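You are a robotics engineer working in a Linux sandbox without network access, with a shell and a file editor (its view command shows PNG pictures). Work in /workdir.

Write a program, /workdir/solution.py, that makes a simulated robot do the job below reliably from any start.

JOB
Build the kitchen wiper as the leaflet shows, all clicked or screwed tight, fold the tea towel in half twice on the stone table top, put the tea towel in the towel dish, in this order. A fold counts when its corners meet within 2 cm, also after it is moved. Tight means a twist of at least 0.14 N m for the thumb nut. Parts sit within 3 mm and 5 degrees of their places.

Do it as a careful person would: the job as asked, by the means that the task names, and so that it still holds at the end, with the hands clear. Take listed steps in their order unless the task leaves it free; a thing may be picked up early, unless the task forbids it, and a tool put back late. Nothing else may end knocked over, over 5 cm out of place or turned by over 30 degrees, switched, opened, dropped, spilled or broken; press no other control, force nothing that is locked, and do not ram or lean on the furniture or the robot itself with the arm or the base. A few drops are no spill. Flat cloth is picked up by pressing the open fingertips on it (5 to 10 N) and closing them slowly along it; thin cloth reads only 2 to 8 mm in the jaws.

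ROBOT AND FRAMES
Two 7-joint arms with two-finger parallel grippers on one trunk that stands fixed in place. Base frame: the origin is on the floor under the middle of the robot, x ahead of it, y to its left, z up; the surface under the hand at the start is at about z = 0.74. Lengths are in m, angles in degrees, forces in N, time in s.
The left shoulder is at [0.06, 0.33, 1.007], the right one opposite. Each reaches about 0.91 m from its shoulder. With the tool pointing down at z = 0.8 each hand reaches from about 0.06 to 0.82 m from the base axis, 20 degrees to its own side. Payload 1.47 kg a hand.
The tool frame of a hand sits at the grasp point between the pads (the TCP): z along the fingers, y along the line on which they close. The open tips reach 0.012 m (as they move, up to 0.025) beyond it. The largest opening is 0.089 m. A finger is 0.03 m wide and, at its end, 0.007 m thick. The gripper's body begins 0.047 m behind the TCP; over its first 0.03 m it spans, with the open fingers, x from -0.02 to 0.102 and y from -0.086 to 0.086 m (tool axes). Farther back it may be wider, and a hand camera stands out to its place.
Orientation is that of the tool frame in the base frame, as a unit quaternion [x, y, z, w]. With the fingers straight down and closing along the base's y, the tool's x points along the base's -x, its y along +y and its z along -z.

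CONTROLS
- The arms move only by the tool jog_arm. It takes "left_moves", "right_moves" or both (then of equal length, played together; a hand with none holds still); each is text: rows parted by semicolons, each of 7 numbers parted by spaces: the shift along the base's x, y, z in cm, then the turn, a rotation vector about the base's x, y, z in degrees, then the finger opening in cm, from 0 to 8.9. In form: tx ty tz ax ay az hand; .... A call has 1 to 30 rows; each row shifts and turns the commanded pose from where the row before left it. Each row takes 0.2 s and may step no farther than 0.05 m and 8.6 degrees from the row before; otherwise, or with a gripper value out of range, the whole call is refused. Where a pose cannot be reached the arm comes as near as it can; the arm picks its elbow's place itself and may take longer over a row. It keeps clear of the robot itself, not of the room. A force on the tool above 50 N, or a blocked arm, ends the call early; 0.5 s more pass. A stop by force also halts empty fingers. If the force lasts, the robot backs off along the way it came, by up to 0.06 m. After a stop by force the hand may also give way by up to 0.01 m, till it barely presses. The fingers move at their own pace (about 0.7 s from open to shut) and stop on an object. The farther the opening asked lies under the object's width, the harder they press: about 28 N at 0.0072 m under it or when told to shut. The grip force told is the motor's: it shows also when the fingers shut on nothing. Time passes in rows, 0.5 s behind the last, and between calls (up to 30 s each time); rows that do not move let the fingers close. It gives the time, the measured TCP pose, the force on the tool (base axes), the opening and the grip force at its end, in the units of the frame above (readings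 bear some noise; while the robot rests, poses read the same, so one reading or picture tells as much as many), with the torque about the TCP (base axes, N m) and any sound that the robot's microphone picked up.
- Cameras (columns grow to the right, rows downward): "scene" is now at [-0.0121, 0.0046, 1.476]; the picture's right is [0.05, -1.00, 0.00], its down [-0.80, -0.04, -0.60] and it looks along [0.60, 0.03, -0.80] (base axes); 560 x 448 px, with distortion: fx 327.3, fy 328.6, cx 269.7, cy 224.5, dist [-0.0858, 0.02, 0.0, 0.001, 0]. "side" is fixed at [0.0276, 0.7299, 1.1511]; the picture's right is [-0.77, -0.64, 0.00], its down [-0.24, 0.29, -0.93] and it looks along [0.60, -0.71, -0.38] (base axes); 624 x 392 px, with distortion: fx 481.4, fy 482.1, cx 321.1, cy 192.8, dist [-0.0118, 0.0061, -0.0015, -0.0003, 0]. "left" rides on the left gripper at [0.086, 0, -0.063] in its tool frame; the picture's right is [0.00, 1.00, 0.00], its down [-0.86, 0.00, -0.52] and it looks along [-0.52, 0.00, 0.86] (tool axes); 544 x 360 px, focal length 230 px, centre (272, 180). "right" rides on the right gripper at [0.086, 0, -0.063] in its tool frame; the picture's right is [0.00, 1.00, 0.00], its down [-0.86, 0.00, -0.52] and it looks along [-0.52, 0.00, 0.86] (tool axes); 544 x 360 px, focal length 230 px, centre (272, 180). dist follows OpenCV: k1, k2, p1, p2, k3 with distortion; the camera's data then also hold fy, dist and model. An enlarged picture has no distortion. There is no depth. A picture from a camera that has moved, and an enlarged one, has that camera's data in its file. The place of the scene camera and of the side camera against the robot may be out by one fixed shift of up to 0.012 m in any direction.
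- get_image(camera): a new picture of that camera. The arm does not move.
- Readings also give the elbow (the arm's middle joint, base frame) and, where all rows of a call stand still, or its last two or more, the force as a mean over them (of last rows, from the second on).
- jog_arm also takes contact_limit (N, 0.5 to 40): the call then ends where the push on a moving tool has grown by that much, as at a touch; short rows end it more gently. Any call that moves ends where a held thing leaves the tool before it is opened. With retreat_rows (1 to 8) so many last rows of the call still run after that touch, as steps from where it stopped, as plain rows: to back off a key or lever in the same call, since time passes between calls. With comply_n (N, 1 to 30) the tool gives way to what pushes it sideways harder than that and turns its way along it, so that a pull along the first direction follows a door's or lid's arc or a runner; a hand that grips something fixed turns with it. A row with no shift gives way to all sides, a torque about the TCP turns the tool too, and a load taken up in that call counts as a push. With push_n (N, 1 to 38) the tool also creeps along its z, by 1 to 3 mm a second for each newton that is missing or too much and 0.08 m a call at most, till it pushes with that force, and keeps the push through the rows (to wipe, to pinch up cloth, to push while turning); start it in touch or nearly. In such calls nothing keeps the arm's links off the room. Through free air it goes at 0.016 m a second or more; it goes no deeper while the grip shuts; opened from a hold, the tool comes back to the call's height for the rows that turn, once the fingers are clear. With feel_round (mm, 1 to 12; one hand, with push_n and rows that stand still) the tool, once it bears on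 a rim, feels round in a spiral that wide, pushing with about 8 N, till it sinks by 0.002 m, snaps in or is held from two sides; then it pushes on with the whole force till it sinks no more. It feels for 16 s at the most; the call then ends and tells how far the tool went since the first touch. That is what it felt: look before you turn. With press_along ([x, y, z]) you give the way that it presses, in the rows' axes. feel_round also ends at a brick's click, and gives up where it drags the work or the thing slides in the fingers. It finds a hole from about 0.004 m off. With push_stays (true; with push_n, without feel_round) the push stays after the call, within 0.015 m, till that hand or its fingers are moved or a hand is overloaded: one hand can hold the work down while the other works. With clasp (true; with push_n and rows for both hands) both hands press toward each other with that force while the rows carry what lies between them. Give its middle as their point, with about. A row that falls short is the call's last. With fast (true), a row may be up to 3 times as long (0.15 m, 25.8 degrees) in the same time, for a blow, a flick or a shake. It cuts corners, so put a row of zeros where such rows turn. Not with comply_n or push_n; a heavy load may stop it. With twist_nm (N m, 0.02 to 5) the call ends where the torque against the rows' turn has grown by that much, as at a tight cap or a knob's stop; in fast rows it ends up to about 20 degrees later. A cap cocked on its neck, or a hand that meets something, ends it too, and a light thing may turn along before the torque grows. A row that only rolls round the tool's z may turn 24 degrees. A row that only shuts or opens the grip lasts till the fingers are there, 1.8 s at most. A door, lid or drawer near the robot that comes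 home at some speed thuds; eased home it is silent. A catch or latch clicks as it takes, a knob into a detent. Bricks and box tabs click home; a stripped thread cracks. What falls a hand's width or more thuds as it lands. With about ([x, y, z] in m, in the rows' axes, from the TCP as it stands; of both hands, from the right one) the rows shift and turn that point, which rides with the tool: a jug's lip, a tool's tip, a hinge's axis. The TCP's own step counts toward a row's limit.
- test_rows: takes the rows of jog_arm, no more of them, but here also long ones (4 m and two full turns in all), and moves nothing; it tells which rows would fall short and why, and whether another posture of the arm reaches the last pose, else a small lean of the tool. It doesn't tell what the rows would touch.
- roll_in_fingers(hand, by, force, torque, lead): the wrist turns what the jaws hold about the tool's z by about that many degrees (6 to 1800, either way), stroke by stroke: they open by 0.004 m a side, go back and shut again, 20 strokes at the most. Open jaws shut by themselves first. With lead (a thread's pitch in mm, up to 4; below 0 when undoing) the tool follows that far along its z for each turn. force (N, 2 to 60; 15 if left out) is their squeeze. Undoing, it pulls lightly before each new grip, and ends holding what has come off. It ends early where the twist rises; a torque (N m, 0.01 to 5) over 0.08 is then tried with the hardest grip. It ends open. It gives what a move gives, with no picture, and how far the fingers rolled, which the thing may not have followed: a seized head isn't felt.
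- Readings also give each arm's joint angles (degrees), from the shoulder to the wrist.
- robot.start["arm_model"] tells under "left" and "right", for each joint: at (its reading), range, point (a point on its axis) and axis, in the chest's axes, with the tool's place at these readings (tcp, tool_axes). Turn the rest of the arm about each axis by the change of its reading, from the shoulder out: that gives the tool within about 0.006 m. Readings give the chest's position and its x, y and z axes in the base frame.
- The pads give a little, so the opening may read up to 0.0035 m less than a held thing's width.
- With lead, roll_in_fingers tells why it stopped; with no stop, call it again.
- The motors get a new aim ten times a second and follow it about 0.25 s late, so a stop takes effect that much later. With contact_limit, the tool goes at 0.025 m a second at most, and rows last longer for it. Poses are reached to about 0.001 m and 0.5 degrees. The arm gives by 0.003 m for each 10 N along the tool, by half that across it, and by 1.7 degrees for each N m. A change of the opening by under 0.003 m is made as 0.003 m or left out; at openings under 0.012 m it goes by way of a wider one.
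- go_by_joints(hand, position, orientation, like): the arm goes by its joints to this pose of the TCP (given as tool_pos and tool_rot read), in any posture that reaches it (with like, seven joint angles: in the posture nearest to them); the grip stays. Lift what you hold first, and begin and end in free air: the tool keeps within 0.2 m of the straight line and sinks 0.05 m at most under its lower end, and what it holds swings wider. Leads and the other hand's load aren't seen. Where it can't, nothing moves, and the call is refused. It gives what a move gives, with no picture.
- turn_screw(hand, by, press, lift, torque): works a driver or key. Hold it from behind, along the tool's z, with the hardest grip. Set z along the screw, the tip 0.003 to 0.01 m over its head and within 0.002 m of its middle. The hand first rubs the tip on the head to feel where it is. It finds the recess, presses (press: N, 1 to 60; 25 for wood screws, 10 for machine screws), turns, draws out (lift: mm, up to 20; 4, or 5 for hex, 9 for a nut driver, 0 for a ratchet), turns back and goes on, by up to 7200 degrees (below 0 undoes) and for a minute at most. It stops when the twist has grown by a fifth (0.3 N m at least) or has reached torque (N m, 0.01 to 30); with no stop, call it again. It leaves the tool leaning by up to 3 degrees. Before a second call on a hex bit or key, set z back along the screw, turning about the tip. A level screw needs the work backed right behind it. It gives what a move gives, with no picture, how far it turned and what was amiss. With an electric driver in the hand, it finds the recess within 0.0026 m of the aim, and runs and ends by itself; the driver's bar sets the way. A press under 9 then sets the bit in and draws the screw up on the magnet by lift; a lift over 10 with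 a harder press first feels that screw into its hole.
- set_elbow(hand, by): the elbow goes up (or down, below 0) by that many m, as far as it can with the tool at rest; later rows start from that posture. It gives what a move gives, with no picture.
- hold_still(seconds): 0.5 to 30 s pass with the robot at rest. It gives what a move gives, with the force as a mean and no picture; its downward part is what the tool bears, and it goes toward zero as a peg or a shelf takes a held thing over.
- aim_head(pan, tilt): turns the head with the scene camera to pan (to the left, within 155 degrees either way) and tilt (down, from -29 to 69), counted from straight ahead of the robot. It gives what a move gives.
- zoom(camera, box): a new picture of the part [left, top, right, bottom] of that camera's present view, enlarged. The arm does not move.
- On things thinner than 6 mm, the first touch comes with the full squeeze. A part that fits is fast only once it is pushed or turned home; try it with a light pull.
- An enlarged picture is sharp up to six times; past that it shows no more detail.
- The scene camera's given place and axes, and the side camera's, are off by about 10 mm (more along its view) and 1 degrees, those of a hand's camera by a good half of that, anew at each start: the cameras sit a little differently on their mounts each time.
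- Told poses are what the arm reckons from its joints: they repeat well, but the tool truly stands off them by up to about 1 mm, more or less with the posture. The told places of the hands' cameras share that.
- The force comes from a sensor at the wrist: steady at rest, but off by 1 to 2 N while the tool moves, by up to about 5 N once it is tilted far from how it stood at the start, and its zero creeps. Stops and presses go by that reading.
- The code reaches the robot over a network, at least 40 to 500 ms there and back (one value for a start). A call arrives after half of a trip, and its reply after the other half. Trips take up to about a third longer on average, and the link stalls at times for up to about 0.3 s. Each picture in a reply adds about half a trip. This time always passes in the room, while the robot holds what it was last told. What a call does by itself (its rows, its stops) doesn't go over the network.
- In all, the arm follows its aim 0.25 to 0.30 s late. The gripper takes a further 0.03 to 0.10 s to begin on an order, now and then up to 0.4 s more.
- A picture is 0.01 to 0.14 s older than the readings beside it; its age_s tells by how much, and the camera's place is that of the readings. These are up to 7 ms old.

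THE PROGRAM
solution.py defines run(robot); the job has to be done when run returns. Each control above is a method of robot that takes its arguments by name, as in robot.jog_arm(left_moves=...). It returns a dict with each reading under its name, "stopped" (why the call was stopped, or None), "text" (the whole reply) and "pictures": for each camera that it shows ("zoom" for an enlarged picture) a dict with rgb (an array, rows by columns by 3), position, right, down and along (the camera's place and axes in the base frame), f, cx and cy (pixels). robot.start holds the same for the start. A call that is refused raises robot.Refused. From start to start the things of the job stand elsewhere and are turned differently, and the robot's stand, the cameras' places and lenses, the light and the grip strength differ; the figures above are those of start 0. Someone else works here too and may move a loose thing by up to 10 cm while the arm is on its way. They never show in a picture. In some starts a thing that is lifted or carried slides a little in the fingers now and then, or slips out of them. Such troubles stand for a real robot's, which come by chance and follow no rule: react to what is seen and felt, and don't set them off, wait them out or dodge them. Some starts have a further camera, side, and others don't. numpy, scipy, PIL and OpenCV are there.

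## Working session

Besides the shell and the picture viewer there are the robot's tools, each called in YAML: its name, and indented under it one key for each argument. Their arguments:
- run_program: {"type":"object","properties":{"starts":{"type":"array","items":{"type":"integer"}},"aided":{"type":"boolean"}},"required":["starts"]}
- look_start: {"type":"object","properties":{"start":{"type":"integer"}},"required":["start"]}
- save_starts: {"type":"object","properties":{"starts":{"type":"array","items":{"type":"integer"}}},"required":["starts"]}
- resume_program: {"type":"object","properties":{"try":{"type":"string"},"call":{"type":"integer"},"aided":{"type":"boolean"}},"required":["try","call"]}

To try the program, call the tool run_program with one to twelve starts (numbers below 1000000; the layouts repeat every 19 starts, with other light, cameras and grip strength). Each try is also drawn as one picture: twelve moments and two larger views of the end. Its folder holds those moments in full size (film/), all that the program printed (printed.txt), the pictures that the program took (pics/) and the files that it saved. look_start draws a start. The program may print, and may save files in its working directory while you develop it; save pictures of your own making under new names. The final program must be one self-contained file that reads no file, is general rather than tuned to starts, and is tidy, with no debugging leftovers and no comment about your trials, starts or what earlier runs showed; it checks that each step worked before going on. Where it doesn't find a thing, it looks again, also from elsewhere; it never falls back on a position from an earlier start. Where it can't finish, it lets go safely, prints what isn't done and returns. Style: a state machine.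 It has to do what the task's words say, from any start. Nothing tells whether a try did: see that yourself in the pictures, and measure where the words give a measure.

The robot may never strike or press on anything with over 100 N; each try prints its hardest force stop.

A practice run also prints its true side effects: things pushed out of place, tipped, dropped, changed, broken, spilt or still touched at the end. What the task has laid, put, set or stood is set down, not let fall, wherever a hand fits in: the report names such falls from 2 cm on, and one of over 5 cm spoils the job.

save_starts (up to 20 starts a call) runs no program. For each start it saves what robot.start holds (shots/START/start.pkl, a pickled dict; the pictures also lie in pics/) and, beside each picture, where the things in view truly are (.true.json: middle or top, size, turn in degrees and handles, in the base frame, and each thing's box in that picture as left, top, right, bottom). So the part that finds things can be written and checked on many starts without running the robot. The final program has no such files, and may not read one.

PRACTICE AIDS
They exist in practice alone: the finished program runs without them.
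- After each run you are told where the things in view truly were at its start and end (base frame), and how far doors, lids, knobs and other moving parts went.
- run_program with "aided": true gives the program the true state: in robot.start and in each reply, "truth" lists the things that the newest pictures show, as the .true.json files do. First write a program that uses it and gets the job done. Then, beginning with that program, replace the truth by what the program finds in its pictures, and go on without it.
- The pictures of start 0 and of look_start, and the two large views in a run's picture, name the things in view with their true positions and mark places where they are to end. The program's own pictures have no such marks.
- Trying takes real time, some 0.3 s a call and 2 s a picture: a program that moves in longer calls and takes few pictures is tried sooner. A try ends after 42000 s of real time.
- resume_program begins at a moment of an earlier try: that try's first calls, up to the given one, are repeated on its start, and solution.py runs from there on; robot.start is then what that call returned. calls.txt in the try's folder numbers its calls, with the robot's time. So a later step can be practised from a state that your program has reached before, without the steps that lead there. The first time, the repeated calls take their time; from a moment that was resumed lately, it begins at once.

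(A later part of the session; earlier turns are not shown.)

run_program:
  starts: [131,132,133,134,135,136,137,138,139,140,141,142]
  aided: false

```text
start 131: the program ran to its end; ended at 1186 s after 751 calls; force stops 0; side effects: none; picture: runs/074_start131/film.png
truly, at the start (base frame, m): wiper head middle [0.533, 0.084, 0.757], turned -95.0 degrees; rubber strip middle [0.441, 0.094, 0.746], turned -89.0 degrees; clamp bar middle [0.703, 0.062, 0.744], turned -114.0 degrees; wiper handle middle [0.553, 0.305, 0.754], turned -82.0 degrees; black button middle [0.712, 0.372, 0.745], turned -157.0 degrees; black button middle [0.762, 0.218, 0.745], turned 35.0 degrees; black button middle [0.821, 0.209, 0.745], turned 80.0 degrees; black button middle [0.826, 0.156, 0.745], turned 148.0 degrees; thumb nut middle [0.822, 0.274, 0.746], turned -89.0 degrees; thumb nut middle [0.413, 0.293, 0.746], turned 79.0 degrees; grip pad middle [0.398, 0.244, 0.745], turned -171.0 degrees; grip pad middle [0.864, -0.004, 0.745], turned 90.0 degrees; hanging eyelet middle [0.718, 0.208, 0.749], turned -105.0 degrees; tea towel middle [0.623, -0.177, 0.756], its own corners [[0.587, -0.095, 0.741], [0.547, -0.157, 0.755], [0.71, -0.285, 0.741], [0.751, -0.141, 0.741]], 36% lying open; stone table top top [0.74, -0.05, 0.74], turned -90.0 degrees; towel dish top [0.659, -0.486, 0.744], turned -77.0 degrees
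truly, at the end (base frame, m): wiper head middle [0.689, 0.385, 0.757], turned -180.0 degrees; rubber strip middle [0.689, 0.381, 0.753], turned 0.0 degrees; clamp bar middle [0.689, 0.386, 0.755], turned -180.0 degrees; wiper handle middle [0.69, 0.479, 0.755], turned 0.0 degrees; black button middle [0.757, 0.385, 0.765], turned 93.0 degrees; black button middle [0.621, 0.385, 0.765], turned -75.0 degrees; black button middle [0.797, 0.385, 0.765], turned -12.0 degrees; black button middle [0.581, 0.385, 0.765], turned 49.0 degrees; thumb nut middle [0.713, 0.385, 0.77], turned -114.0 degrees; thumb nut middle [0.665, 0.385, 0.77], turned 57.0 degrees; grip pad middle [0.69, 0.487, 0.769], turned 168.0 degrees; grip pad middle [0.69, 0.523, 0.769], turned 91.0 degrees; hanging eyelet middle [0.69, 0.571, 0.756], turned -122.0 degrees; tea towel middle [0.656, -0.489, 0.749], its own corners [[0.563, -0.443, 0.747], [0.566, -0.442, 0.746], [0.569, -0.44, 0.758], [0.56, -0.454, 0.749]], 26% lying open; stone table top top [0.74, -0.05, 0.74], turned -90.0 degrees; towel dish top [0.659, -0.486, 0.744], turned -77.0 degrees
The wiper is built, and the folded tea towel lies in its dish.

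start 132: the program ran to its end; ended at 1400 s after 854 calls; force stops 0; side effects: none; picture: runs/074_start132/film.png
truly, at the start (base frame, m): wiper head middle [0.462, 0.137, 0.757], turned -94.0 degrees; rubber strip middle [0.362, 0.084, 0.746], turned -98.0 degrees; clamp bar middle [0.626, 0.127, 0.744], turned -95.0 degrees; wiper handle middle [0.365, 0.358, 0.754], turned 83.0 degrees; black button middle [0.534, 0.506, 0.745], turned -64.0 degrees; black button middle [0.322, 0.524, 0.745], turned -104.0 degrees; black button middle [0.703, 0.374, 0.745], turned -15.0 degrees; black button middle [0.705, 0.239, 0.745], turned -72.0 degrees; thumb nut middle [0.45, 0.553, 0.746], turned -97.0 degrees; thumb nut middle [0.445, 0.444, 0.746], turned 38.0 degrees; grip pad middle [0.376, 0.277, 0.745], turned -169.0 degrees; grip pad middle [0.69, 0.176, 0.745], turned -177.0 degrees; hanging eyelet middle [0.699, 0.306, 0.749], turned -42.0 degrees; tea towel middle [0.559, -0.119, 0.754], its own corners [[0.511, -0.022, 0.741], [0.471, -0.084, 0.741], [0.635, -0.244, 0.742], [0.639, -0.157, 0.769]], 41% lying open; stone table top top [0.64, 0.0, 0.74], turned -90.0 degrees; towel dish top [0.569, -0.433, 0.744], turned -93.0 degrees
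truly, at the end (base frame, m): wiper head middle [0.516, 0.476, 0.757], turned -46.0 degrees; rubber strip middle [0.513, 0.473, 0.753], turned -46.0 degrees; clamp bar middle [0.517, 0.475, 0.755], turned -46.0 degrees; wiper handle middle [0.582, 0.541, 0.755], turned -45.0 degrees; black button middle [0.441, 0.553, 0.765], turned -49.0 degrees; black button middle [0.592, 0.398, 0.765], turned -129.0 degrees; black button middle [0.564, 0.427, 0.765], turned -41.0 degrees; black button middle [0.469, 0.524, 0.765], turned -99.0 degrees; thumb nut middle [0.533, 0.458, 0.77], turned -126.0 degrees; thumb nut middle [0.5, 0.493, 0.77], turned 57.0 degrees; grip pad middle [0.614, 0.572, 0.769], turned -144.0 degrees; grip pad middle [0.588, 0.547, 0.769], turned -132.0 degrees; hanging eyelet middle [0.648, 0.606, 0.756], turned -61.0 degrees; tea towel middle [0.564, -0.431, 0.748], its own corners [[0.48, -0.367, 0.747], [0.486, -0.365, 0.747], [0.481, -0.37, 0.751], [0.48, -0.372, 0.749]], 27% lying open; stone table top top [0.64, 0.0, 0.74], turned -90.0 degrees; towel dish top [0.569, -0.433, 0.744], turned -93.0 degrees
The wiper is built, and the folded tea towel lies in its dish.

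start 133: the program ran to its end; ended at 2104 s after 1062 calls; force stops 0; side effects: none; picture: runs/074_start133/film.png
truly, at the start (base frame, m): wiper head middle [0.528, 0.066, 0.757], turned -94.0 degrees; rubber strip middle [0.434, 0.007, 0.746], turned -94.0 degrees; clamp bar middle [0.619, 0.106, 0.744], turned -87.0 degrees; wiper handle middle [0.509, 0.285, 0.754], turned -90.0 degrees; black button middle [0.369, 0.381, 0.745], turned -173.0 degrees; black button middle [0.664, 0.275, 0.745], turned 106.0 degrees; black button middle [0.707, 0.175, 0.745], turned 51.0 degrees; black button middle [0.523, 0.363, 0.745], turned 169.0 degrees; thumb nut middle [0.752, 0.057, 0.746], turned -149.0 degrees; thumb nut middle [0.64, 0.366, 0.746], turned -103.0 degrees; grip pad middle [0.424, 0.201, 0.745], turned 94.0 degrees; grip pad middle [0.356, 0.295, 0.745], turned 170.0 degrees; hanging eyelet middle [0.541, 0.407, 0.749], turned 43.0 degrees; tea towel middle [0.564, -0.167, 0.753], its own corners [[0.527, -0.095, 0.741], [0.486, -0.145, 0.741], [0.627, -0.311, 0.741], [0.654, -0.108, 0.741]], 36% lying open; stone table top top [0.69, -0.05, 0.74], turned -90.0 degrees; towel dish top [0.526, -0.503, 0.744], turned -99.0 degrees
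truly, at the end (base frame, m): wiper head middle [0.55, 0.476, 0.757], turned -91.0 degrees; rubber strip middle [0.547, 0.477, 0.753], turned -91.0 degrees; clamp bar middle [0.551, 0.476, 0.755], turned -91.0 degrees; wiper handle middle [0.644, 0.475, 0.755], turned -90.0 degrees; black button middle [0.552, 0.544, 0.765], turned -164.0 degrees; black button middle [0.553, 0.584, 0.765], turned 136.0 degrees; black button middle [0.548, 0.368, 0.765], turned 70.0 degrees; black button middle [0.549, 0.408, 0.765], turned 168.0 degrees; thumb nut middle [0.55, 0.452, 0.77], turned -130.0 degrees; thumb nut middle [0.551, 0.5, 0.77], turned -91.0 degrees; grip pad middle [0.688, 0.475, 0.769], turned 113.0 degrees; grip pad middle [0.652, 0.475, 0.769], turned 180.0 degrees; hanging eyelet middle [0.736, 0.475, 0.756], turned 34.0 degrees; tea towel middle [0.524, -0.501, 0.748], its own corners [[0.446, -0.432, 0.75], [0.442, -0.438, 0.749], [0.448, -0.431, 0.746], [0.449, -0.432, 0.745]], 27% lying open; stone table top top [0.69, -0.05, 0.74], turned -90.0 degrees; towel dish top [0.526, -0.503, 0.744], turned -99.0 degrees
The wiper is built, and the folded tea towel lies in its dish.

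start 134: the program ran to its end; ended at 2533 s after 1292 calls; force stops 0; side effects: none; picture: runs/074_start134/film.png
truly, at the start (base frame, m): wiper head middle [0.579, 0.058, 0.757], turned -89.0 degrees; rubber strip middle [0.491, 0.081, 0.746], turned -91.0 degrees; clamp bar middle [0.764, 0.085, 0.744], turned 93.0 degrees; wiper handle middle [0.609, 0.285, 0.754], turned -90.0 degrees; black button middle [0.568, 0.351, 0.745], turned 80.0 degrees; black button middle [0.687, 0.19, 0.745], turned -49.0 degrees; black button middle [0.67, 0.437, 0.745], turned 49.0 degrees; black button middle [0.529, 0.427, 0.745], turned -136.0 degrees; thumb nut middle [0.712, -0.081, 0.746], turned -93.0 degrees; thumb nut middle [0.577, 0.416, 0.746], turned -127.0 degrees; grip pad middle [0.761, 0.407, 0.745], turned -36.0 degrees; grip pad middle [0.67, 0.031, 0.745], turned -132.0 degrees; hanging eyelet middle [0.652, 0.11, 0.749], turned -34.0 degrees; tea towel middle [0.695, -0.185, 0.755], its own corners [[0.647, -0.084, 0.741], [0.615, -0.155, 0.741], [0.759, -0.336, 0.741], [0.816, -0.157, 0.741]], 41% lying open; stone table top top [0.79, -0.05, 0.74], turned -90.0 degrees; towel dish top [0.683, -0.497, 0.744], turned -88.0 degrees
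truly, at the end (base frame, m): wiper head middle [0.59, 0.526, 0.757], turned 0.0 degrees; rubber strip middle [0.591, 0.523, 0.753], turned 0.0 degrees; clamp bar middle [0.59, 0.527, 0.755], turned 180.0 degrees; wiper handle middle [0.59, 0.432, 0.755], turned 180.0 degrees; black button middle [0.658, 0.526, 0.765], turned 99.0 degrees; black button middle [0.522, 0.526, 0.765], turned -9.0 degrees; black button middle [0.698, 0.526, 0.765], turned 29.0 degrees; black button middle [0.482, 0.527, 0.765], turned -176.0 degrees; thumb nut middle [0.566, 0.526, 0.77], turned -77.0 degrees; thumb nut middle [0.614, 0.526, 0.77], turned -152.0 degrees; grip pad middle [0.59, 0.388, 0.769], turned -47.0 degrees; grip pad middle [0.59, 0.424, 0.769], turned -134.0 degrees; hanging eyelet middle [0.59, 0.34, 0.756], turned 173.0 degrees; tea towel middle [0.681, -0.501, 0.748], its own corners [[0.592, -0.446, 0.75], [0.591, -0.45, 0.749], [0.595, -0.448, 0.746], [0.597, -0.444, 0.745]], 26% lying open; stone table top top [0.79, -0.05, 0.74], turned -90.0 degrees; towel dish top [0.683, -0.497, 0.744], turned -88.0 degrees
Setback in FIT_PART: the rubber strip slipped out of the fingers.
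Setback in TAKE_PART: the clamp bar is no longer where it was.
Setback in RIGHT_FALLEN_PART: the fingers missed the clamp bar.
Setback in TAKE_PART: the fingers missed the black button.
Setback in NEXT_STEP: the wiper is no longer where it was.
The wiper is built, and the folded tea towel lies in its dish.

start 135: the program ran to its end; ended at 1515 s after 937 calls; force stops 0; side effects: none; picture: runs/074_start135/film.png
truly, at the start (base frame, m): wiper head middle [0.484, 0.056, 0.757], turned 83.0 degrees; rubber strip middle [0.411, 0.1, 0.746], turned -90.0 degrees; clamp bar middle [0.644, 0.097, 0.744], turned 95.0 degrees; wiper handle middle [0.502, 0.311, 0.754], turned -68.0 degrees; black button middle [0.343, 0.094, 0.745], turned 74.0 degrees; black button middle [0.417, 0.409, 0.745], turned -90.0 degrees; black button middle [0.667, 0.332, 0.745], turned 48.0 degrees; black button middle [0.608, 0.424, 0.745], turned 166.0 degrees; thumb nut middle [0.6, 0.47, 0.746], turned -180.0 degrees; thumb nut middle [0.352, 0.207, 0.746], turned -111.0 degrees; grip pad middle [0.655, 0.256, 0.745], turned -149.0 degrees; grip pad middle [0.577, 0.009, 0.745], turned 168.0 degrees; hanging eyelet middle [0.563, 0.517, 0.749], turned -21.0 degrees; tea towel middle [0.595, -0.185, 0.755], its own corners [[0.547, -0.084, 0.741], [0.515, -0.155, 0.741], [0.659, -0.336, 0.741], [0.716, -0.157, 0.741]], 41% lying open; stone table top top [0.69, -0.05, 0.74], turned -90.0 degrees; towel dish top [0.607, -0.492, 0.744], turned -104.0 degrees
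truly, at the end (base frame, m): wiper head middle [0.64, 0.384, 0.757], turned -1.0 degrees; rubber strip middle [0.64, 0.379, 0.753], turned -1.0 degrees; clamp bar middle [0.64, 0.384, 0.755], turned -1.0 degrees; wiper handle middle [0.641, 0.478, 0.755], turned 0.0 degrees; black button middle [0.572, 0.384, 0.765], turned -8.0 degrees; black button middle [0.532, 0.385, 0.765], turned 128.0 degrees; black button middle [0.708, 0.383, 0.765], turned -63.0 degrees; black button middle [0.748, 0.382, 0.765], turned 56.0 degrees; thumb nut middle [0.664, 0.383, 0.77], turned 151.0 degrees; thumb nut middle [0.616, 0.384, 0.77], turned -118.0 degrees; grip pad middle [0.641, 0.486, 0.769], turned -160.0 degrees; grip pad middle [0.641, 0.522, 0.769], turned 176.0 degrees; hanging eyelet middle [0.641, 0.57, 0.756], turned -57.0 degrees; tea towel middle [0.604, -0.487, 0.748], its own corners [[0.53, -0.414, 0.751], [0.526, -0.417, 0.751], [0.53, -0.415, 0.746], [0.533, -0.417, 0.745]], 27% lying open; stone table top top [0.69, -0.05, 0.74], turned -90.0 degrees; towel dish top [0.607, -0.492, 0.744], turned -104.0 degrees
Setback in FIT_PART: the thumb nut touches the work too early.
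Setback in TAKE_PART: the fingers missed the grip pad.
The wiper is built, and the folded tea towel lies in its dish.

start 136: the program ran to its end; ended at 2280 s after 1412 calls; force stops 0; side effects: none; picture: runs/074_start136/film.png
truly, at the start (base frame, m): wiper head middle [0.421, 0.115, 0.757], turned -90.0 degrees; rubber strip middle [0.361, 0.15, 0.746], turned -90.0 degrees; clamp bar middle [0.574, 0.152, 0.744], turned -82.0 degrees; wiper handle middle [0.456, 0.377, 0.754], turned -86.0 degrees; black button middle [0.368, 0.477, 0.745], turned 75.0 degrees; black button middle [0.509, 0.242, 0.745], turned -174.0 degrees; black button middle [0.687, 0.379, 0.745], turned 129.0 degrees; black button middle [0.308, 0.106, 0.745], turned 1.0 degrees; thumb nut middle [0.638, 0.428, 0.746], turned 131.0 degrees; thumb nut middle [0.637, 0.216, 0.746], turned -91.0 degrees; grip pad middle [0.708, 0.172, 0.745], turned 66.0 degrees; grip pad middle [0.476, 0.072, 0.745], turned 89.0 degrees; hanging eyelet middle [0.56, 0.54, 0.749], turned -153.0 degrees; tea towel middle [0.55, -0.116, 0.755], its own corners [[0.525, -0.025, 0.741], [0.486, -0.098, 0.741], [0.62, -0.236, 0.741], [0.649, -0.071, 0.741]], 37% lying open; stone table top top [0.64, 0.0, 0.74], turned -90.0 degrees; towel dish top [0.527, -0.444, 0.744], turned -98.0 degrees
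truly, at the end (base frame, m): wiper head middle [0.548, 0.476, 0.757], turned -46.0 degrees; rubber strip middle [0.545, 0.474, 0.753], turned -46.0 degrees; clamp bar middle [0.548, 0.477, 0.755], turned -46.0 degrees; wiper handle middle [0.614, 0.542, 0.755], turned -45.0 degrees; black button middle [0.473, 0.554, 0.765], turned 78.0 degrees; black button middle [0.595, 0.427, 0.765], turned -150.0 degrees; black button middle [0.623, 0.399, 0.765], turned 132.0 degrees; black button middle [0.501, 0.525, 0.765], turned 65.0 degrees; thumb nut middle [0.564, 0.459, 0.77], turned 127.0 degrees; thumb nut middle [0.531, 0.494, 0.77], turned -53.0 degrees; grip pad middle [0.645, 0.574, 0.769], turned 41.0 degrees; grip pad middle [0.62, 0.548, 0.769], turned 120.0 degrees; hanging eyelet middle [0.679, 0.607, 0.756], turned -160.0 degrees; tea towel middle [0.526, -0.439, 0.748], its own corners [[0.448, -0.37, 0.758], [0.445, -0.377, 0.756], [0.446, -0.373, 0.747], [0.448, -0.374, 0.745]], 27% lying open; stone table top top [0.64, 0.0, 0.74], turned -90.0 degrees; towel dish top [0.527, -0.444, 0.744], turned -98.0 degrees
Setback in TAKE_PART: the fingers met something on their way to the clamp bar.
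Setback in NEXT_STEP: the wiper is no longer where it was.
Setback in SPREAD_TOWEL: the right hand did not pinch up the towel.
The wiper is built, and the folded tea towel lies in its dish.

start 137: the program ran to its end; ended at 1363 s after 719 calls; force stops 0; side effects: none; picture: runs/074_start137/film.png
truly, at the start (base frame, m): wiper head middle [0.558, 0.114, 0.757], turned -83.0 degrees; rubber strip middle [0.426, 0.118, 0.746], turned -89.0 degrees; clamp bar middle [0.715, 0.242, 0.744], turned 83.0 degrees; wiper handle middle [0.553, 0.381, 0.754], turned -79.0 degrees; black button middle [0.572, 0.474, 0.745], turned 122.0 degrees; black button middle [0.578, 0.556, 0.745], turned 140.0 degrees; black button middle [0.473, 0.282, 0.745], turned -49.0 degrees; black button middle [0.816, 0.242, 0.745], turned 91.0 degrees; thumb nut middle [0.778, 0.163, 0.746], turned 134.0 degrees; thumb nut middle [0.641, 0.157, 0.746], turned -105.0 degrees; grip pad middle [0.721, 0.058, 0.745], turned 46.0 degrees; grip pad middle [0.641, -0.015, 0.745], turned 100.0 degrees; hanging eyelet middle [0.532, 0.555, 0.749], turned 177.0 degrees; tea towel middle [0.654, -0.125, 0.755], its own corners [[0.601, -0.039, 0.741], [0.57, -0.086, 0.741], [0.709, -0.267, 0.741], [0.703, -0.142, 0.759]], 38% lying open; stone table top top [0.74, 0.0, 0.74], turned -90.0 degrees; towel dish top [0.697, -0.456, 0.744], turned -106.0 degrees
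truly, at the end (base frame, m): wiper head middle [0.602, 0.505, 0.757], turned -120.0 degrees; rubber strip middle [0.606, 0.503, 0.753], turned 60.0 degrees; clamp bar middle [0.602, 0.505, 0.755], turned 60.0 degrees; wiper handle middle [0.521, 0.552, 0.755], turned 60.0 degrees; black button middle [0.636, 0.564, 0.765], turned 133.0 degrees; black button middle [0.549, 0.411, 0.765], turned 130.0 degrees; black button middle [0.569, 0.446, 0.765], turned -18.0 degrees; black button middle [0.655, 0.599, 0.765], turned 132.0 degrees; thumb nut middle [0.614, 0.526, 0.77], turned 171.0 degrees; thumb nut middle [0.59, 0.484, 0.77], turned -64.0 degrees; grip pad middle [0.514, 0.556, 0.769], turned 96.0 degrees; grip pad middle [0.483, 0.574, 0.769], turned 171.0 degrees; hanging eyelet middle [0.441, 0.599, 0.756], turned -167.0 degrees; tea towel middle [0.697, -0.453, 0.748], its own corners [[0.621, -0.38, 0.747], [0.624, -0.382, 0.745], [0.622, -0.385, 0.749], [0.615, -0.39, 0.75]], 27% lying open; stone table top top [0.74, 0.0, 0.74], turned -90.0 degrees; towel dish top [0.697, -0.456, 0.744], turned -106.0 degrees
The wiper is built, and the folded tea towel lies in its dish.

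start 138: the program ran to its end; ended at 1407 s after 802 calls; force stops 0; side effects: none; picture: runs/074_start138/film.png
truly, at the start (base frame, m): wiper head middle [0.446, 0.073, 0.757], turned -94.0 degrees; rubber strip middle [0.345, -0.047, 0.746], turned -75.0 degrees; clamp bar middle [0.598, 0.036, 0.744], turned -81.0 degrees; wiper handle middle [0.428, 0.288, 0.754], turned -88.0 degrees; black button middle [0.367, 0.421, 0.745], turned -46.0 degrees; black button middle [0.341, 0.124, 0.745], turned -37.0 degrees; black button middle [0.694, 0.105, 0.745], turned -165.0 degrees; black button middle [0.59, 0.402, 0.745], turned 100.0 degrees; thumb nut middle [0.66, 0.146, 0.746], turned -90.0 degrees; thumb nut middle [0.637, 0.356, 0.746], turned -6.0 degrees; grip pad middle [0.51, 0.056, 0.745], turned 51.0 degrees; grip pad middle [0.68, 0.033, 0.745], turned -161.0 degrees; hanging eyelet middle [0.55, 0.412, 0.749], turned 122.0 degrees; tea towel middle [0.612, -0.17, 0.754], its own corners [[0.564, -0.081, 0.741], [0.553, -0.192, 0.744], [0.633, -0.351, 0.741], [0.732, -0.162, 0.741]], 42% lying open; stone table top top [0.64, -0.05, 0.74], turned -90.0 degrees; towel dish top [0.6, -0.483, 0.744], turned -89.0 degrees
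truly, at the end (base frame, m): wiper head middle [0.427, 0.386, 0.757], turned -1.0 degrees; rubber strip middle [0.427, 0.382, 0.753], turned -1.0 degrees; clamp bar middle [0.427, 0.386, 0.755], turned -1.0 degrees; wiper handle middle [0.427, 0.48, 0.755], turned 0.0 degrees; black button middle [0.319, 0.388, 0.765], turned 12.0 degrees; black button middle [0.359, 0.387, 0.765], turned 73.0 degrees; black button middle [0.495, 0.385, 0.765], turned -147.0 degrees; black button middle [0.535, 0.384, 0.765], turned 169.0 degrees; thumb nut middle [0.403, 0.386, 0.77], turned -8.0 degrees; thumb nut middle [0.451, 0.385, 0.77], turned 49.0 degrees; grip pad middle [0.427, 0.488, 0.769], turned 142.0 degrees; grip pad middle [0.427, 0.524, 0.769], turned -11.0 degrees; hanging eyelet middle [0.427, 0.572, 0.756], turned -177.0 degrees; tea towel middle [0.598, -0.481, 0.748], its own corners [[0.513, -0.419, 0.746], [0.518, -0.418, 0.745], [0.515, -0.422, 0.758], [0.512, -0.421, 0.747]], 26% lying open; stone table top top [0.64, -0.05, 0.74], turned -90.0 degrees; towel dish top [0.6, -0.483, 0.744], turned -89.0 degrees
The wiper is built, and the folded tea towel lies in its dish.

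start 139: the program ran to its end; ended at 1156 s after 735 calls; force stops 0; side effects: none; picture: runs/074_start139/film.png
truly, at the start (base frame, m): wiper head middle [0.381, 0.098, 0.757], turned 94.0 degrees; rubber strip middle [0.311, 0.15, 0.746], turned -90.0 degrees; clamp bar middle [0.536, 0.048, 0.744], turned 89.0 degrees; wiper handle middle [0.462, 0.379, 0.754], turned -92.0 degrees; black button middle [0.578, 0.269, 0.745], turned -177.0 degrees; black button middle [0.315, 0.471, 0.745], turned 37.0 degrees; black button middle [0.312, 0.308, 0.745], turned 93.0 degrees; black button middle [0.659, 0.348, 0.745], turned -73.0 degrees; thumb nut middle [0.661, 0.491, 0.746], turned 47.0 degrees; thumb nut middle [0.298, 0.386, 0.746], turned -62.0 degrees; grip pad middle [0.251, 0.221, 0.745], turned -22.0 degrees; grip pad middle [0.521, 0.232, 0.745], turned 87.0 degrees; hanging eyelet middle [0.622, 0.299, 0.749], turned 33.0 degrees; tea towel middle [0.495, -0.135, 0.755], its own corners [[0.447, -0.034, 0.741], [0.415, -0.105, 0.741], [0.559, -0.286, 0.741], [0.616, -0.106, 0.741]], 41% lying open; stone table top top [0.59, 0.0, 0.74], turned -90.0 degrees; towel dish top [0.483, -0.445, 0.744], turned -84.0 degrees
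truly, at the end (base frame, m): wiper head middle [0.389, 0.43, 0.757], turned 164.0 degrees; rubber strip middle [0.389, 0.426, 0.753], turned -16.0 degrees; clamp bar middle [0.389, 0.429, 0.755], turned 164.0 degrees; wiper handle middle [0.412, 0.521, 0.755], turned -15.0 degrees; black button middle [0.455, 0.412, 0.765], turned -144.0 degrees; black button middle [0.493, 0.401, 0.765], turned 31.0 degrees; black button middle [0.324, 0.448, 0.765], turned 148.0 degrees; black button middle [0.285, 0.459, 0.765], turned -59.0 degrees; thumb nut middle [0.412, 0.423, 0.77], turned 57.0 degrees; thumb nut middle [0.366, 0.436, 0.77], turned -24.0 degrees; grip pad middle [0.423, 0.564, 0.769], turned 53.0 degrees; grip pad middle [0.414, 0.529, 0.769], turned 142.0 degrees; hanging eyelet middle [0.436, 0.61, 0.756], turned 75.0 degrees; tea towel middle [0.477, -0.44, 0.748], its own corners [[0.389, -0.384, 0.746], [0.395, -0.382, 0.745], [0.391, -0.383, 0.75], [0.388, -0.383, 0.748]], 27% lying open; stone table top top [0.59, 0.0, 0.74], turned -90.0 degrees; towel dish top [0.483, -0.445, 0.744], turned -84.0 degrees
The wiper is built, and the folded tea towel lies in its dish.

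start 140: the program ran to its end; ended at 1741 s after 965 calls; force stops 0; side effects: none; picture: runs/074_start140/film.png
truly, at the start (base frame, m): wiper head middle [0.52, -0.029, 0.757], turned -94.0 degrees; rubber strip middle [0.443, -0.21, 0.746], turned -87.0 degrees; clamp bar middle [0.647, -0.012, 0.744], turned 82.0 degrees; wiper handle middle [0.562, 0.199, 0.754], turned -71.0 degrees; black button middle [0.751, 0.202, 0.745], turned 143.0 degrees; black button middle [0.7, 0.334, 0.745], turned -82.0 degrees; black button middle [0.74, 0.166, 0.745], turned 11.0 degrees; black button middle [0.35, 0.061, 0.745], turned 160.0 degrees; thumb nut middle [0.395, 0.18, 0.746], turned -156.0 degrees; thumb nut middle [0.725, 0.29, 0.746], turned 53.0 degrees; grip pad middle [0.412, 0.096, 0.745], turned 39.0 degrees; grip pad middle [0.745, -0.141, 0.745], turned -175.0 degrees; hanging eyelet middle [0.73, 0.051, 0.749], turned -124.0 degrees; tea towel middle [0.595, -0.285, 0.755], its own corners [[0.547, -0.184, 0.741], [0.515, -0.255, 0.741], [0.659, -0.436, 0.741], [0.716, -0.257, 0.741]], 41% lying open; stone table top top [0.69, -0.15, 0.74], turned -90.0 degrees; towel dish top [0.607, -0.598, 0.744], turned -81.0 degrees
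truly, at the end (base frame, m): wiper head middle [0.551, 0.371, 0.757], turned -90.0 degrees; rubber strip middle [0.547, 0.371, 0.753], turned -90.0 degrees; clamp bar middle [0.551, 0.372, 0.755], turned 90.0 degrees; wiper handle middle [0.644, 0.37, 0.755], turned -90.0 degrees; black button middle [0.55, 0.479, 0.765], turned -146.0 degrees; black button middle [0.551, 0.303, 0.765], turned -93.0 degrees; black button middle [0.551, 0.263, 0.765], turned -52.0 degrees; black button middle [0.55, 0.439, 0.765], turned -149.0 degrees; thumb nut middle [0.551, 0.395, 0.77], turned -60.0 degrees; thumb nut middle [0.551, 0.347, 0.77], turned 43.0 degrees; grip pad middle [0.652, 0.37, 0.769], turned 60.0 degrees; grip pad middle [0.688, 0.37, 0.769], turned -145.0 degrees; hanging eyelet middle [0.736, 0.37, 0.756], turned -105.0 degrees; tea towel middle [0.602, -0.599, 0.748], its own corners [[0.513, -0.548, 0.751], [0.51, -0.548, 0.749], [0.513, -0.545, 0.746], [0.518, -0.544, 0.745]], 27% lying open; stone table top top [0.69, -0.15, 0.74], turned -90.0 degrees; towel dish top [0.607, -0.598, 0.744], turned -81.0 degrees
Setback in TAKE_PART: the grip pad does not stay where it is.
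The wiper is built, and the folded tea towel lies in its dish.

start 141: the program ran to its end; ended at 1339 s after 834 calls; force stops 0; side effects: none; picture: runs/074_start141/film.png
truly, at the start (base frame, m): wiper head middle [0.48, 0.143, 0.757], turned -89.0 degrees; rubber strip middle [0.402, 0.177, 0.746], turned -92.0 degrees; clamp bar middle [0.687, 0.152, 0.744], turned 92.0 degrees; wiper handle middle [0.51, 0.399, 0.754], turned -84.0 degrees; black button middle [0.683, 0.49, 0.745], turned -168.0 degrees; black button middle [0.574, 0.176, 0.745], turned 87.0 degrees; black button middle [0.567, 0.588, 0.745], turned -33.0 degrees; black button middle [0.737, 0.389, 0.745], turned 56.0 degrees; thumb nut middle [0.63, 0.481, 0.746], turned 169.0 degrees; thumb nut middle [0.779, 0.116, 0.746], turned -171.0 degrees; grip pad middle [0.738, 0.433, 0.745], turned 96.0 degrees; grip pad middle [0.613, 0.042, 0.745], turned -41.0 degrees; hanging eyelet middle [0.687, 0.37, 0.749], turned -77.0 degrees; tea towel middle [0.595, -0.085, 0.755], its own corners [[0.547, 0.016, 0.741], [0.515, -0.055, 0.741], [0.659, -0.236, 0.741], [0.716, -0.057, 0.741]], 41% lying open; stone table top top [0.69, 0.05, 0.74], turned -90.0 degrees; towel dish top [0.633, -0.375, 0.744], turned -99.0 degrees
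truly, at the end (base frame, m): wiper head middle [0.475, 0.489, 0.757], turned -31.0 degrees; rubber strip middle [0.472, 0.485, 0.753], turned -31.0 degrees; clamp bar middle [0.474, 0.489, 0.755], turned 149.0 degrees; wiper handle middle [0.522, 0.569, 0.755], turned -30.0 degrees; black button middle [0.382, 0.544, 0.765], turned -129.0 degrees; black button middle [0.416, 0.524, 0.765], turned 146.0 degrees; black button middle [0.567, 0.433, 0.765], turned -35.0 degrees; black button middle [0.533, 0.454, 0.765], turned 55.0 degrees; thumb nut middle [0.454, 0.501, 0.77], turned -157.0 degrees; thumb nut middle [0.495, 0.476, 0.77], turned -142.0 degrees; grip pad middle [0.544, 0.607, 0.769], turned 96.0 degrees; grip pad middle [0.526, 0.576, 0.769], turned 19.0 degrees; hanging eyelet middle [0.568, 0.649, 0.756], turned -49.0 degrees; tea towel middle [0.629, -0.373, 0.748], its own corners [[0.553, -0.303, 0.747], [0.554, -0.303, 0.745], [0.548, -0.309, 0.753], [0.547, -0.311, 0.748]], 27% lying open; stone table top top [0.69, 0.05, 0.74], turned -90.0 degrees; towel dish top [0.633, -0.375, 0.744], turned -99.0 degrees
The wiper is built, and the folded tea towel lies in its dish.

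start 142: the program ran to its end; ended at 1709 s after 860 calls; force stops 0; side effects: none; picture: runs/074_start142/film.png
truly, at the start (base frame, m): wiper head middle [0.526, -0.05, 0.757], turned -93.0 degrees; rubber strip middle [0.461, 0.0, 0.746], turned -90.0 degrees; clamp bar middle [0.763, -0.115, 0.744], turned 22.0 degrees; wiper handle middle [0.52, 0.289, 0.754], turned 19.0 degrees; black button middle [0.421, 0.147, 0.745], turned 153.0 degrees; black button middle [0.415, 0.192, 0.745], turned 102.0 degrees; black button middle [0.601, -0.056, 0.745], turned 106.0 degrees; black button middle [0.637, 0.082, 0.745], turned -97.0 degrees; thumb nut middle [0.741, 0.029, 0.746], turned 137.0 degrees; thumb nut middle [0.398, 0.056, 0.746], turned -14.0 degrees; grip pad middle [0.701, 0.247, 0.745], turned 154.0 degrees; grip pad middle [0.641, -0.012, 0.745], turned 147.0 degrees; hanging eyelet middle [0.761, 0.23, 0.749], turned 116.0 degrees; tea towel middle [0.645, -0.285, 0.755], its own corners [[0.597, -0.184, 0.741], [0.565, -0.255, 0.741], [0.709, -0.436, 0.741], [0.766, -0.257, 0.741]], 41% lying open; stone table top top [0.74, -0.15, 0.74], turned -90.0 degrees; towel dish top [0.63, -0.602, 0.744], turned -74.0 degrees
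truly, at the end (base frame, m): wiper head middle [0.539, 0.37, 0.757], turned -91.0 degrees; rubber strip middle [0.535, 0.371, 0.753], turned -91.0 degrees; clamp bar middle [0.538, 0.37, 0.755], turned 89.0 degrees; wiper handle middle [0.633, 0.37, 0.755], turned -90.0 degrees; black button middle [0.538, 0.302, 0.765], turned 170.0 degrees; black button middle [0.54, 0.438, 0.765], turned -178.0 degrees; black button middle [0.537, 0.262, 0.765], turned 124.0 degrees; black button middle [0.541, 0.478, 0.765], turned -58.0 degrees; thumb nut middle [0.538, 0.346, 0.77], turned 144.0 degrees; thumb nut middle [0.539, 0.394, 0.77], turned 27.0 degrees; grip pad middle [0.641, 0.37, 0.769], turned 151.0 degrees; grip pad middle [0.677, 0.37, 0.769], turned 167.0 degrees; hanging eyelet middle [0.725, 0.369, 0.756], turned 180.0 degrees; tea towel middle [0.628, -0.606, 0.748], its own corners [[0.533, -0.563, 0.746], [0.538, -0.56, 0.745], [0.533, -0.566, 0.749], [0.533, -0.566, 0.747]], 27% lying open; stone table top top [0.74, -0.15, 0.74], turned -90.0 degrees; towel dish top [0.63, -0.602, 0.744], turned -74.0 degrees
Setback in NEXT_STEP: the wiper is no longer where it was.
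The wiper is built, and the folded tea towel lies in its dish.
```

```bash
cd /workdir; ls runs/074_start131 | head -20; head -c 1500 runs/074_start131/calls.txt; echo; grep -c . runs/074_start131/calls.txt; grep -i -m5 "twist" runs/074_start131/calls.txt | cut -c1-400; cat dev/sumry.sh
```

```text
calls.txt
film
film.png
pics
printed.txt
solution.py
1 4.7 s go_by_joints
2 6.7 s go_by_joints
3 7.5 s jog_arm
4 7.7 s zoom
5 7.8 s zoom
6 7.9 s zoom
7 12.6 s jog_arm
8 12.7 s zoom
9 12.8 s zoom
10 13.0 s zoom
11 17.3 s jog_arm
12 17.4 s zoom
13 17.5 s zoom
14 17.6 s zoom
15 22.3 s jog_arm
16 22.4 s zoom
17 22.6 s zoom
18 22.7 s zoom
19 50.2 s jog_arm
20 50.3 s zoom
21 53.2 s jog_arm
22 53.3 s zoom
23 56.2 s jog_arm
24 56.3 s zoom
25 59.1 s jog_arm
26 59.2 s zoom
27 65.5 s jog_arm
28 68.6 s jog_arm
29 68.7 s zoom
30 68.8 s zoom
31 68.9 s zoom
32 74.2 s jog_arm
33 74.3 s zoom
34 74.5 s zoom
35 74.6 s zoom
36 77.7 s jog_arm
37 77.8 s zoom
38 78.0 s zoom
39 78.1 s zoom
40 90.8 s jog_arm
41 93.8 s jog_arm
42 93.9 s zoom
43 94.8 s jog_arm
44 97.1 s jog_arm
45 98.1 s jog_arm
46 99.2 s jog_arm
47 99.2 s zoom
48 105.8 s jog_arm
49 105.9 s zoom
50 108.4 s jog_arm
51 108.5 s zoom
52 109.5 s jog_arm
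53 110.5 s jog_arm
54 111.3 s jog_arm
55 115.2 s jog_arm
56 116.2 s jog_arm
57 117.1 s jog_arm
58 117.2 s zoom
59 123.9 s jog_arm
60 125.0 s jog_arm
61 125.0 s zoom
62 126.0 s jog_arm
63 128.2 s jog_arm
64 129.5 s jog_arm
65 130.5 s jog_arm
66 130.6 s zoom
67 134.1 s jog_arm
68 134.2 s zoom
69 136.7 s jog_arm
70 136.8 s zoom
71 137.8 s jog_arm
72 138.8 s jog_arm
73 139.8 s jog_arm
74 143.0 s jog_arm
75 144.0 s jog_arm
76 144.9 s jog_arm
77 145.0 s zoom
78 150.7 s jog_arm
79 150.8 s zoom
80 151.8 s jog_arm
81 154.0 s jog_arm
82 155.6 s jog_arm
83 156.8 s jog_arm
84 162.4 s jog_arm
85 162.6 s zoom
86 162.7 s zoom
87 163.6 s jog_arm
88 164.8 s jo
751
#!/bin/bash
# sumry.sh run : one block per start
for d in $(ls -d /workdir/runs/$1_start* | sort -t t -k3 -n); do echo "== $(basename $d): $(grep -o ' t[0-9.]*' $d/log.txt | tail -1) $(tail -1 $d/printed.txt | cut -c1-${2:-90})"
awk '/^STATE/{s=$2;n=$3; if(s~/spread|smooth|fold|even|stow/)printf "%s ",substr(s,1,6)} /^SETBACK/{printf "\n   !%s(%s) %s\n",s,n,substr($0,9,70)} /^LAY landed/{printf "[%s] ",$4} /^RESULT seen/{match($0,/open [0-9.]*/);printf "%s ",substr($0,RSTART+6,3)} END{print ""}' $d/log.txt | grep -v '^$'; done
```

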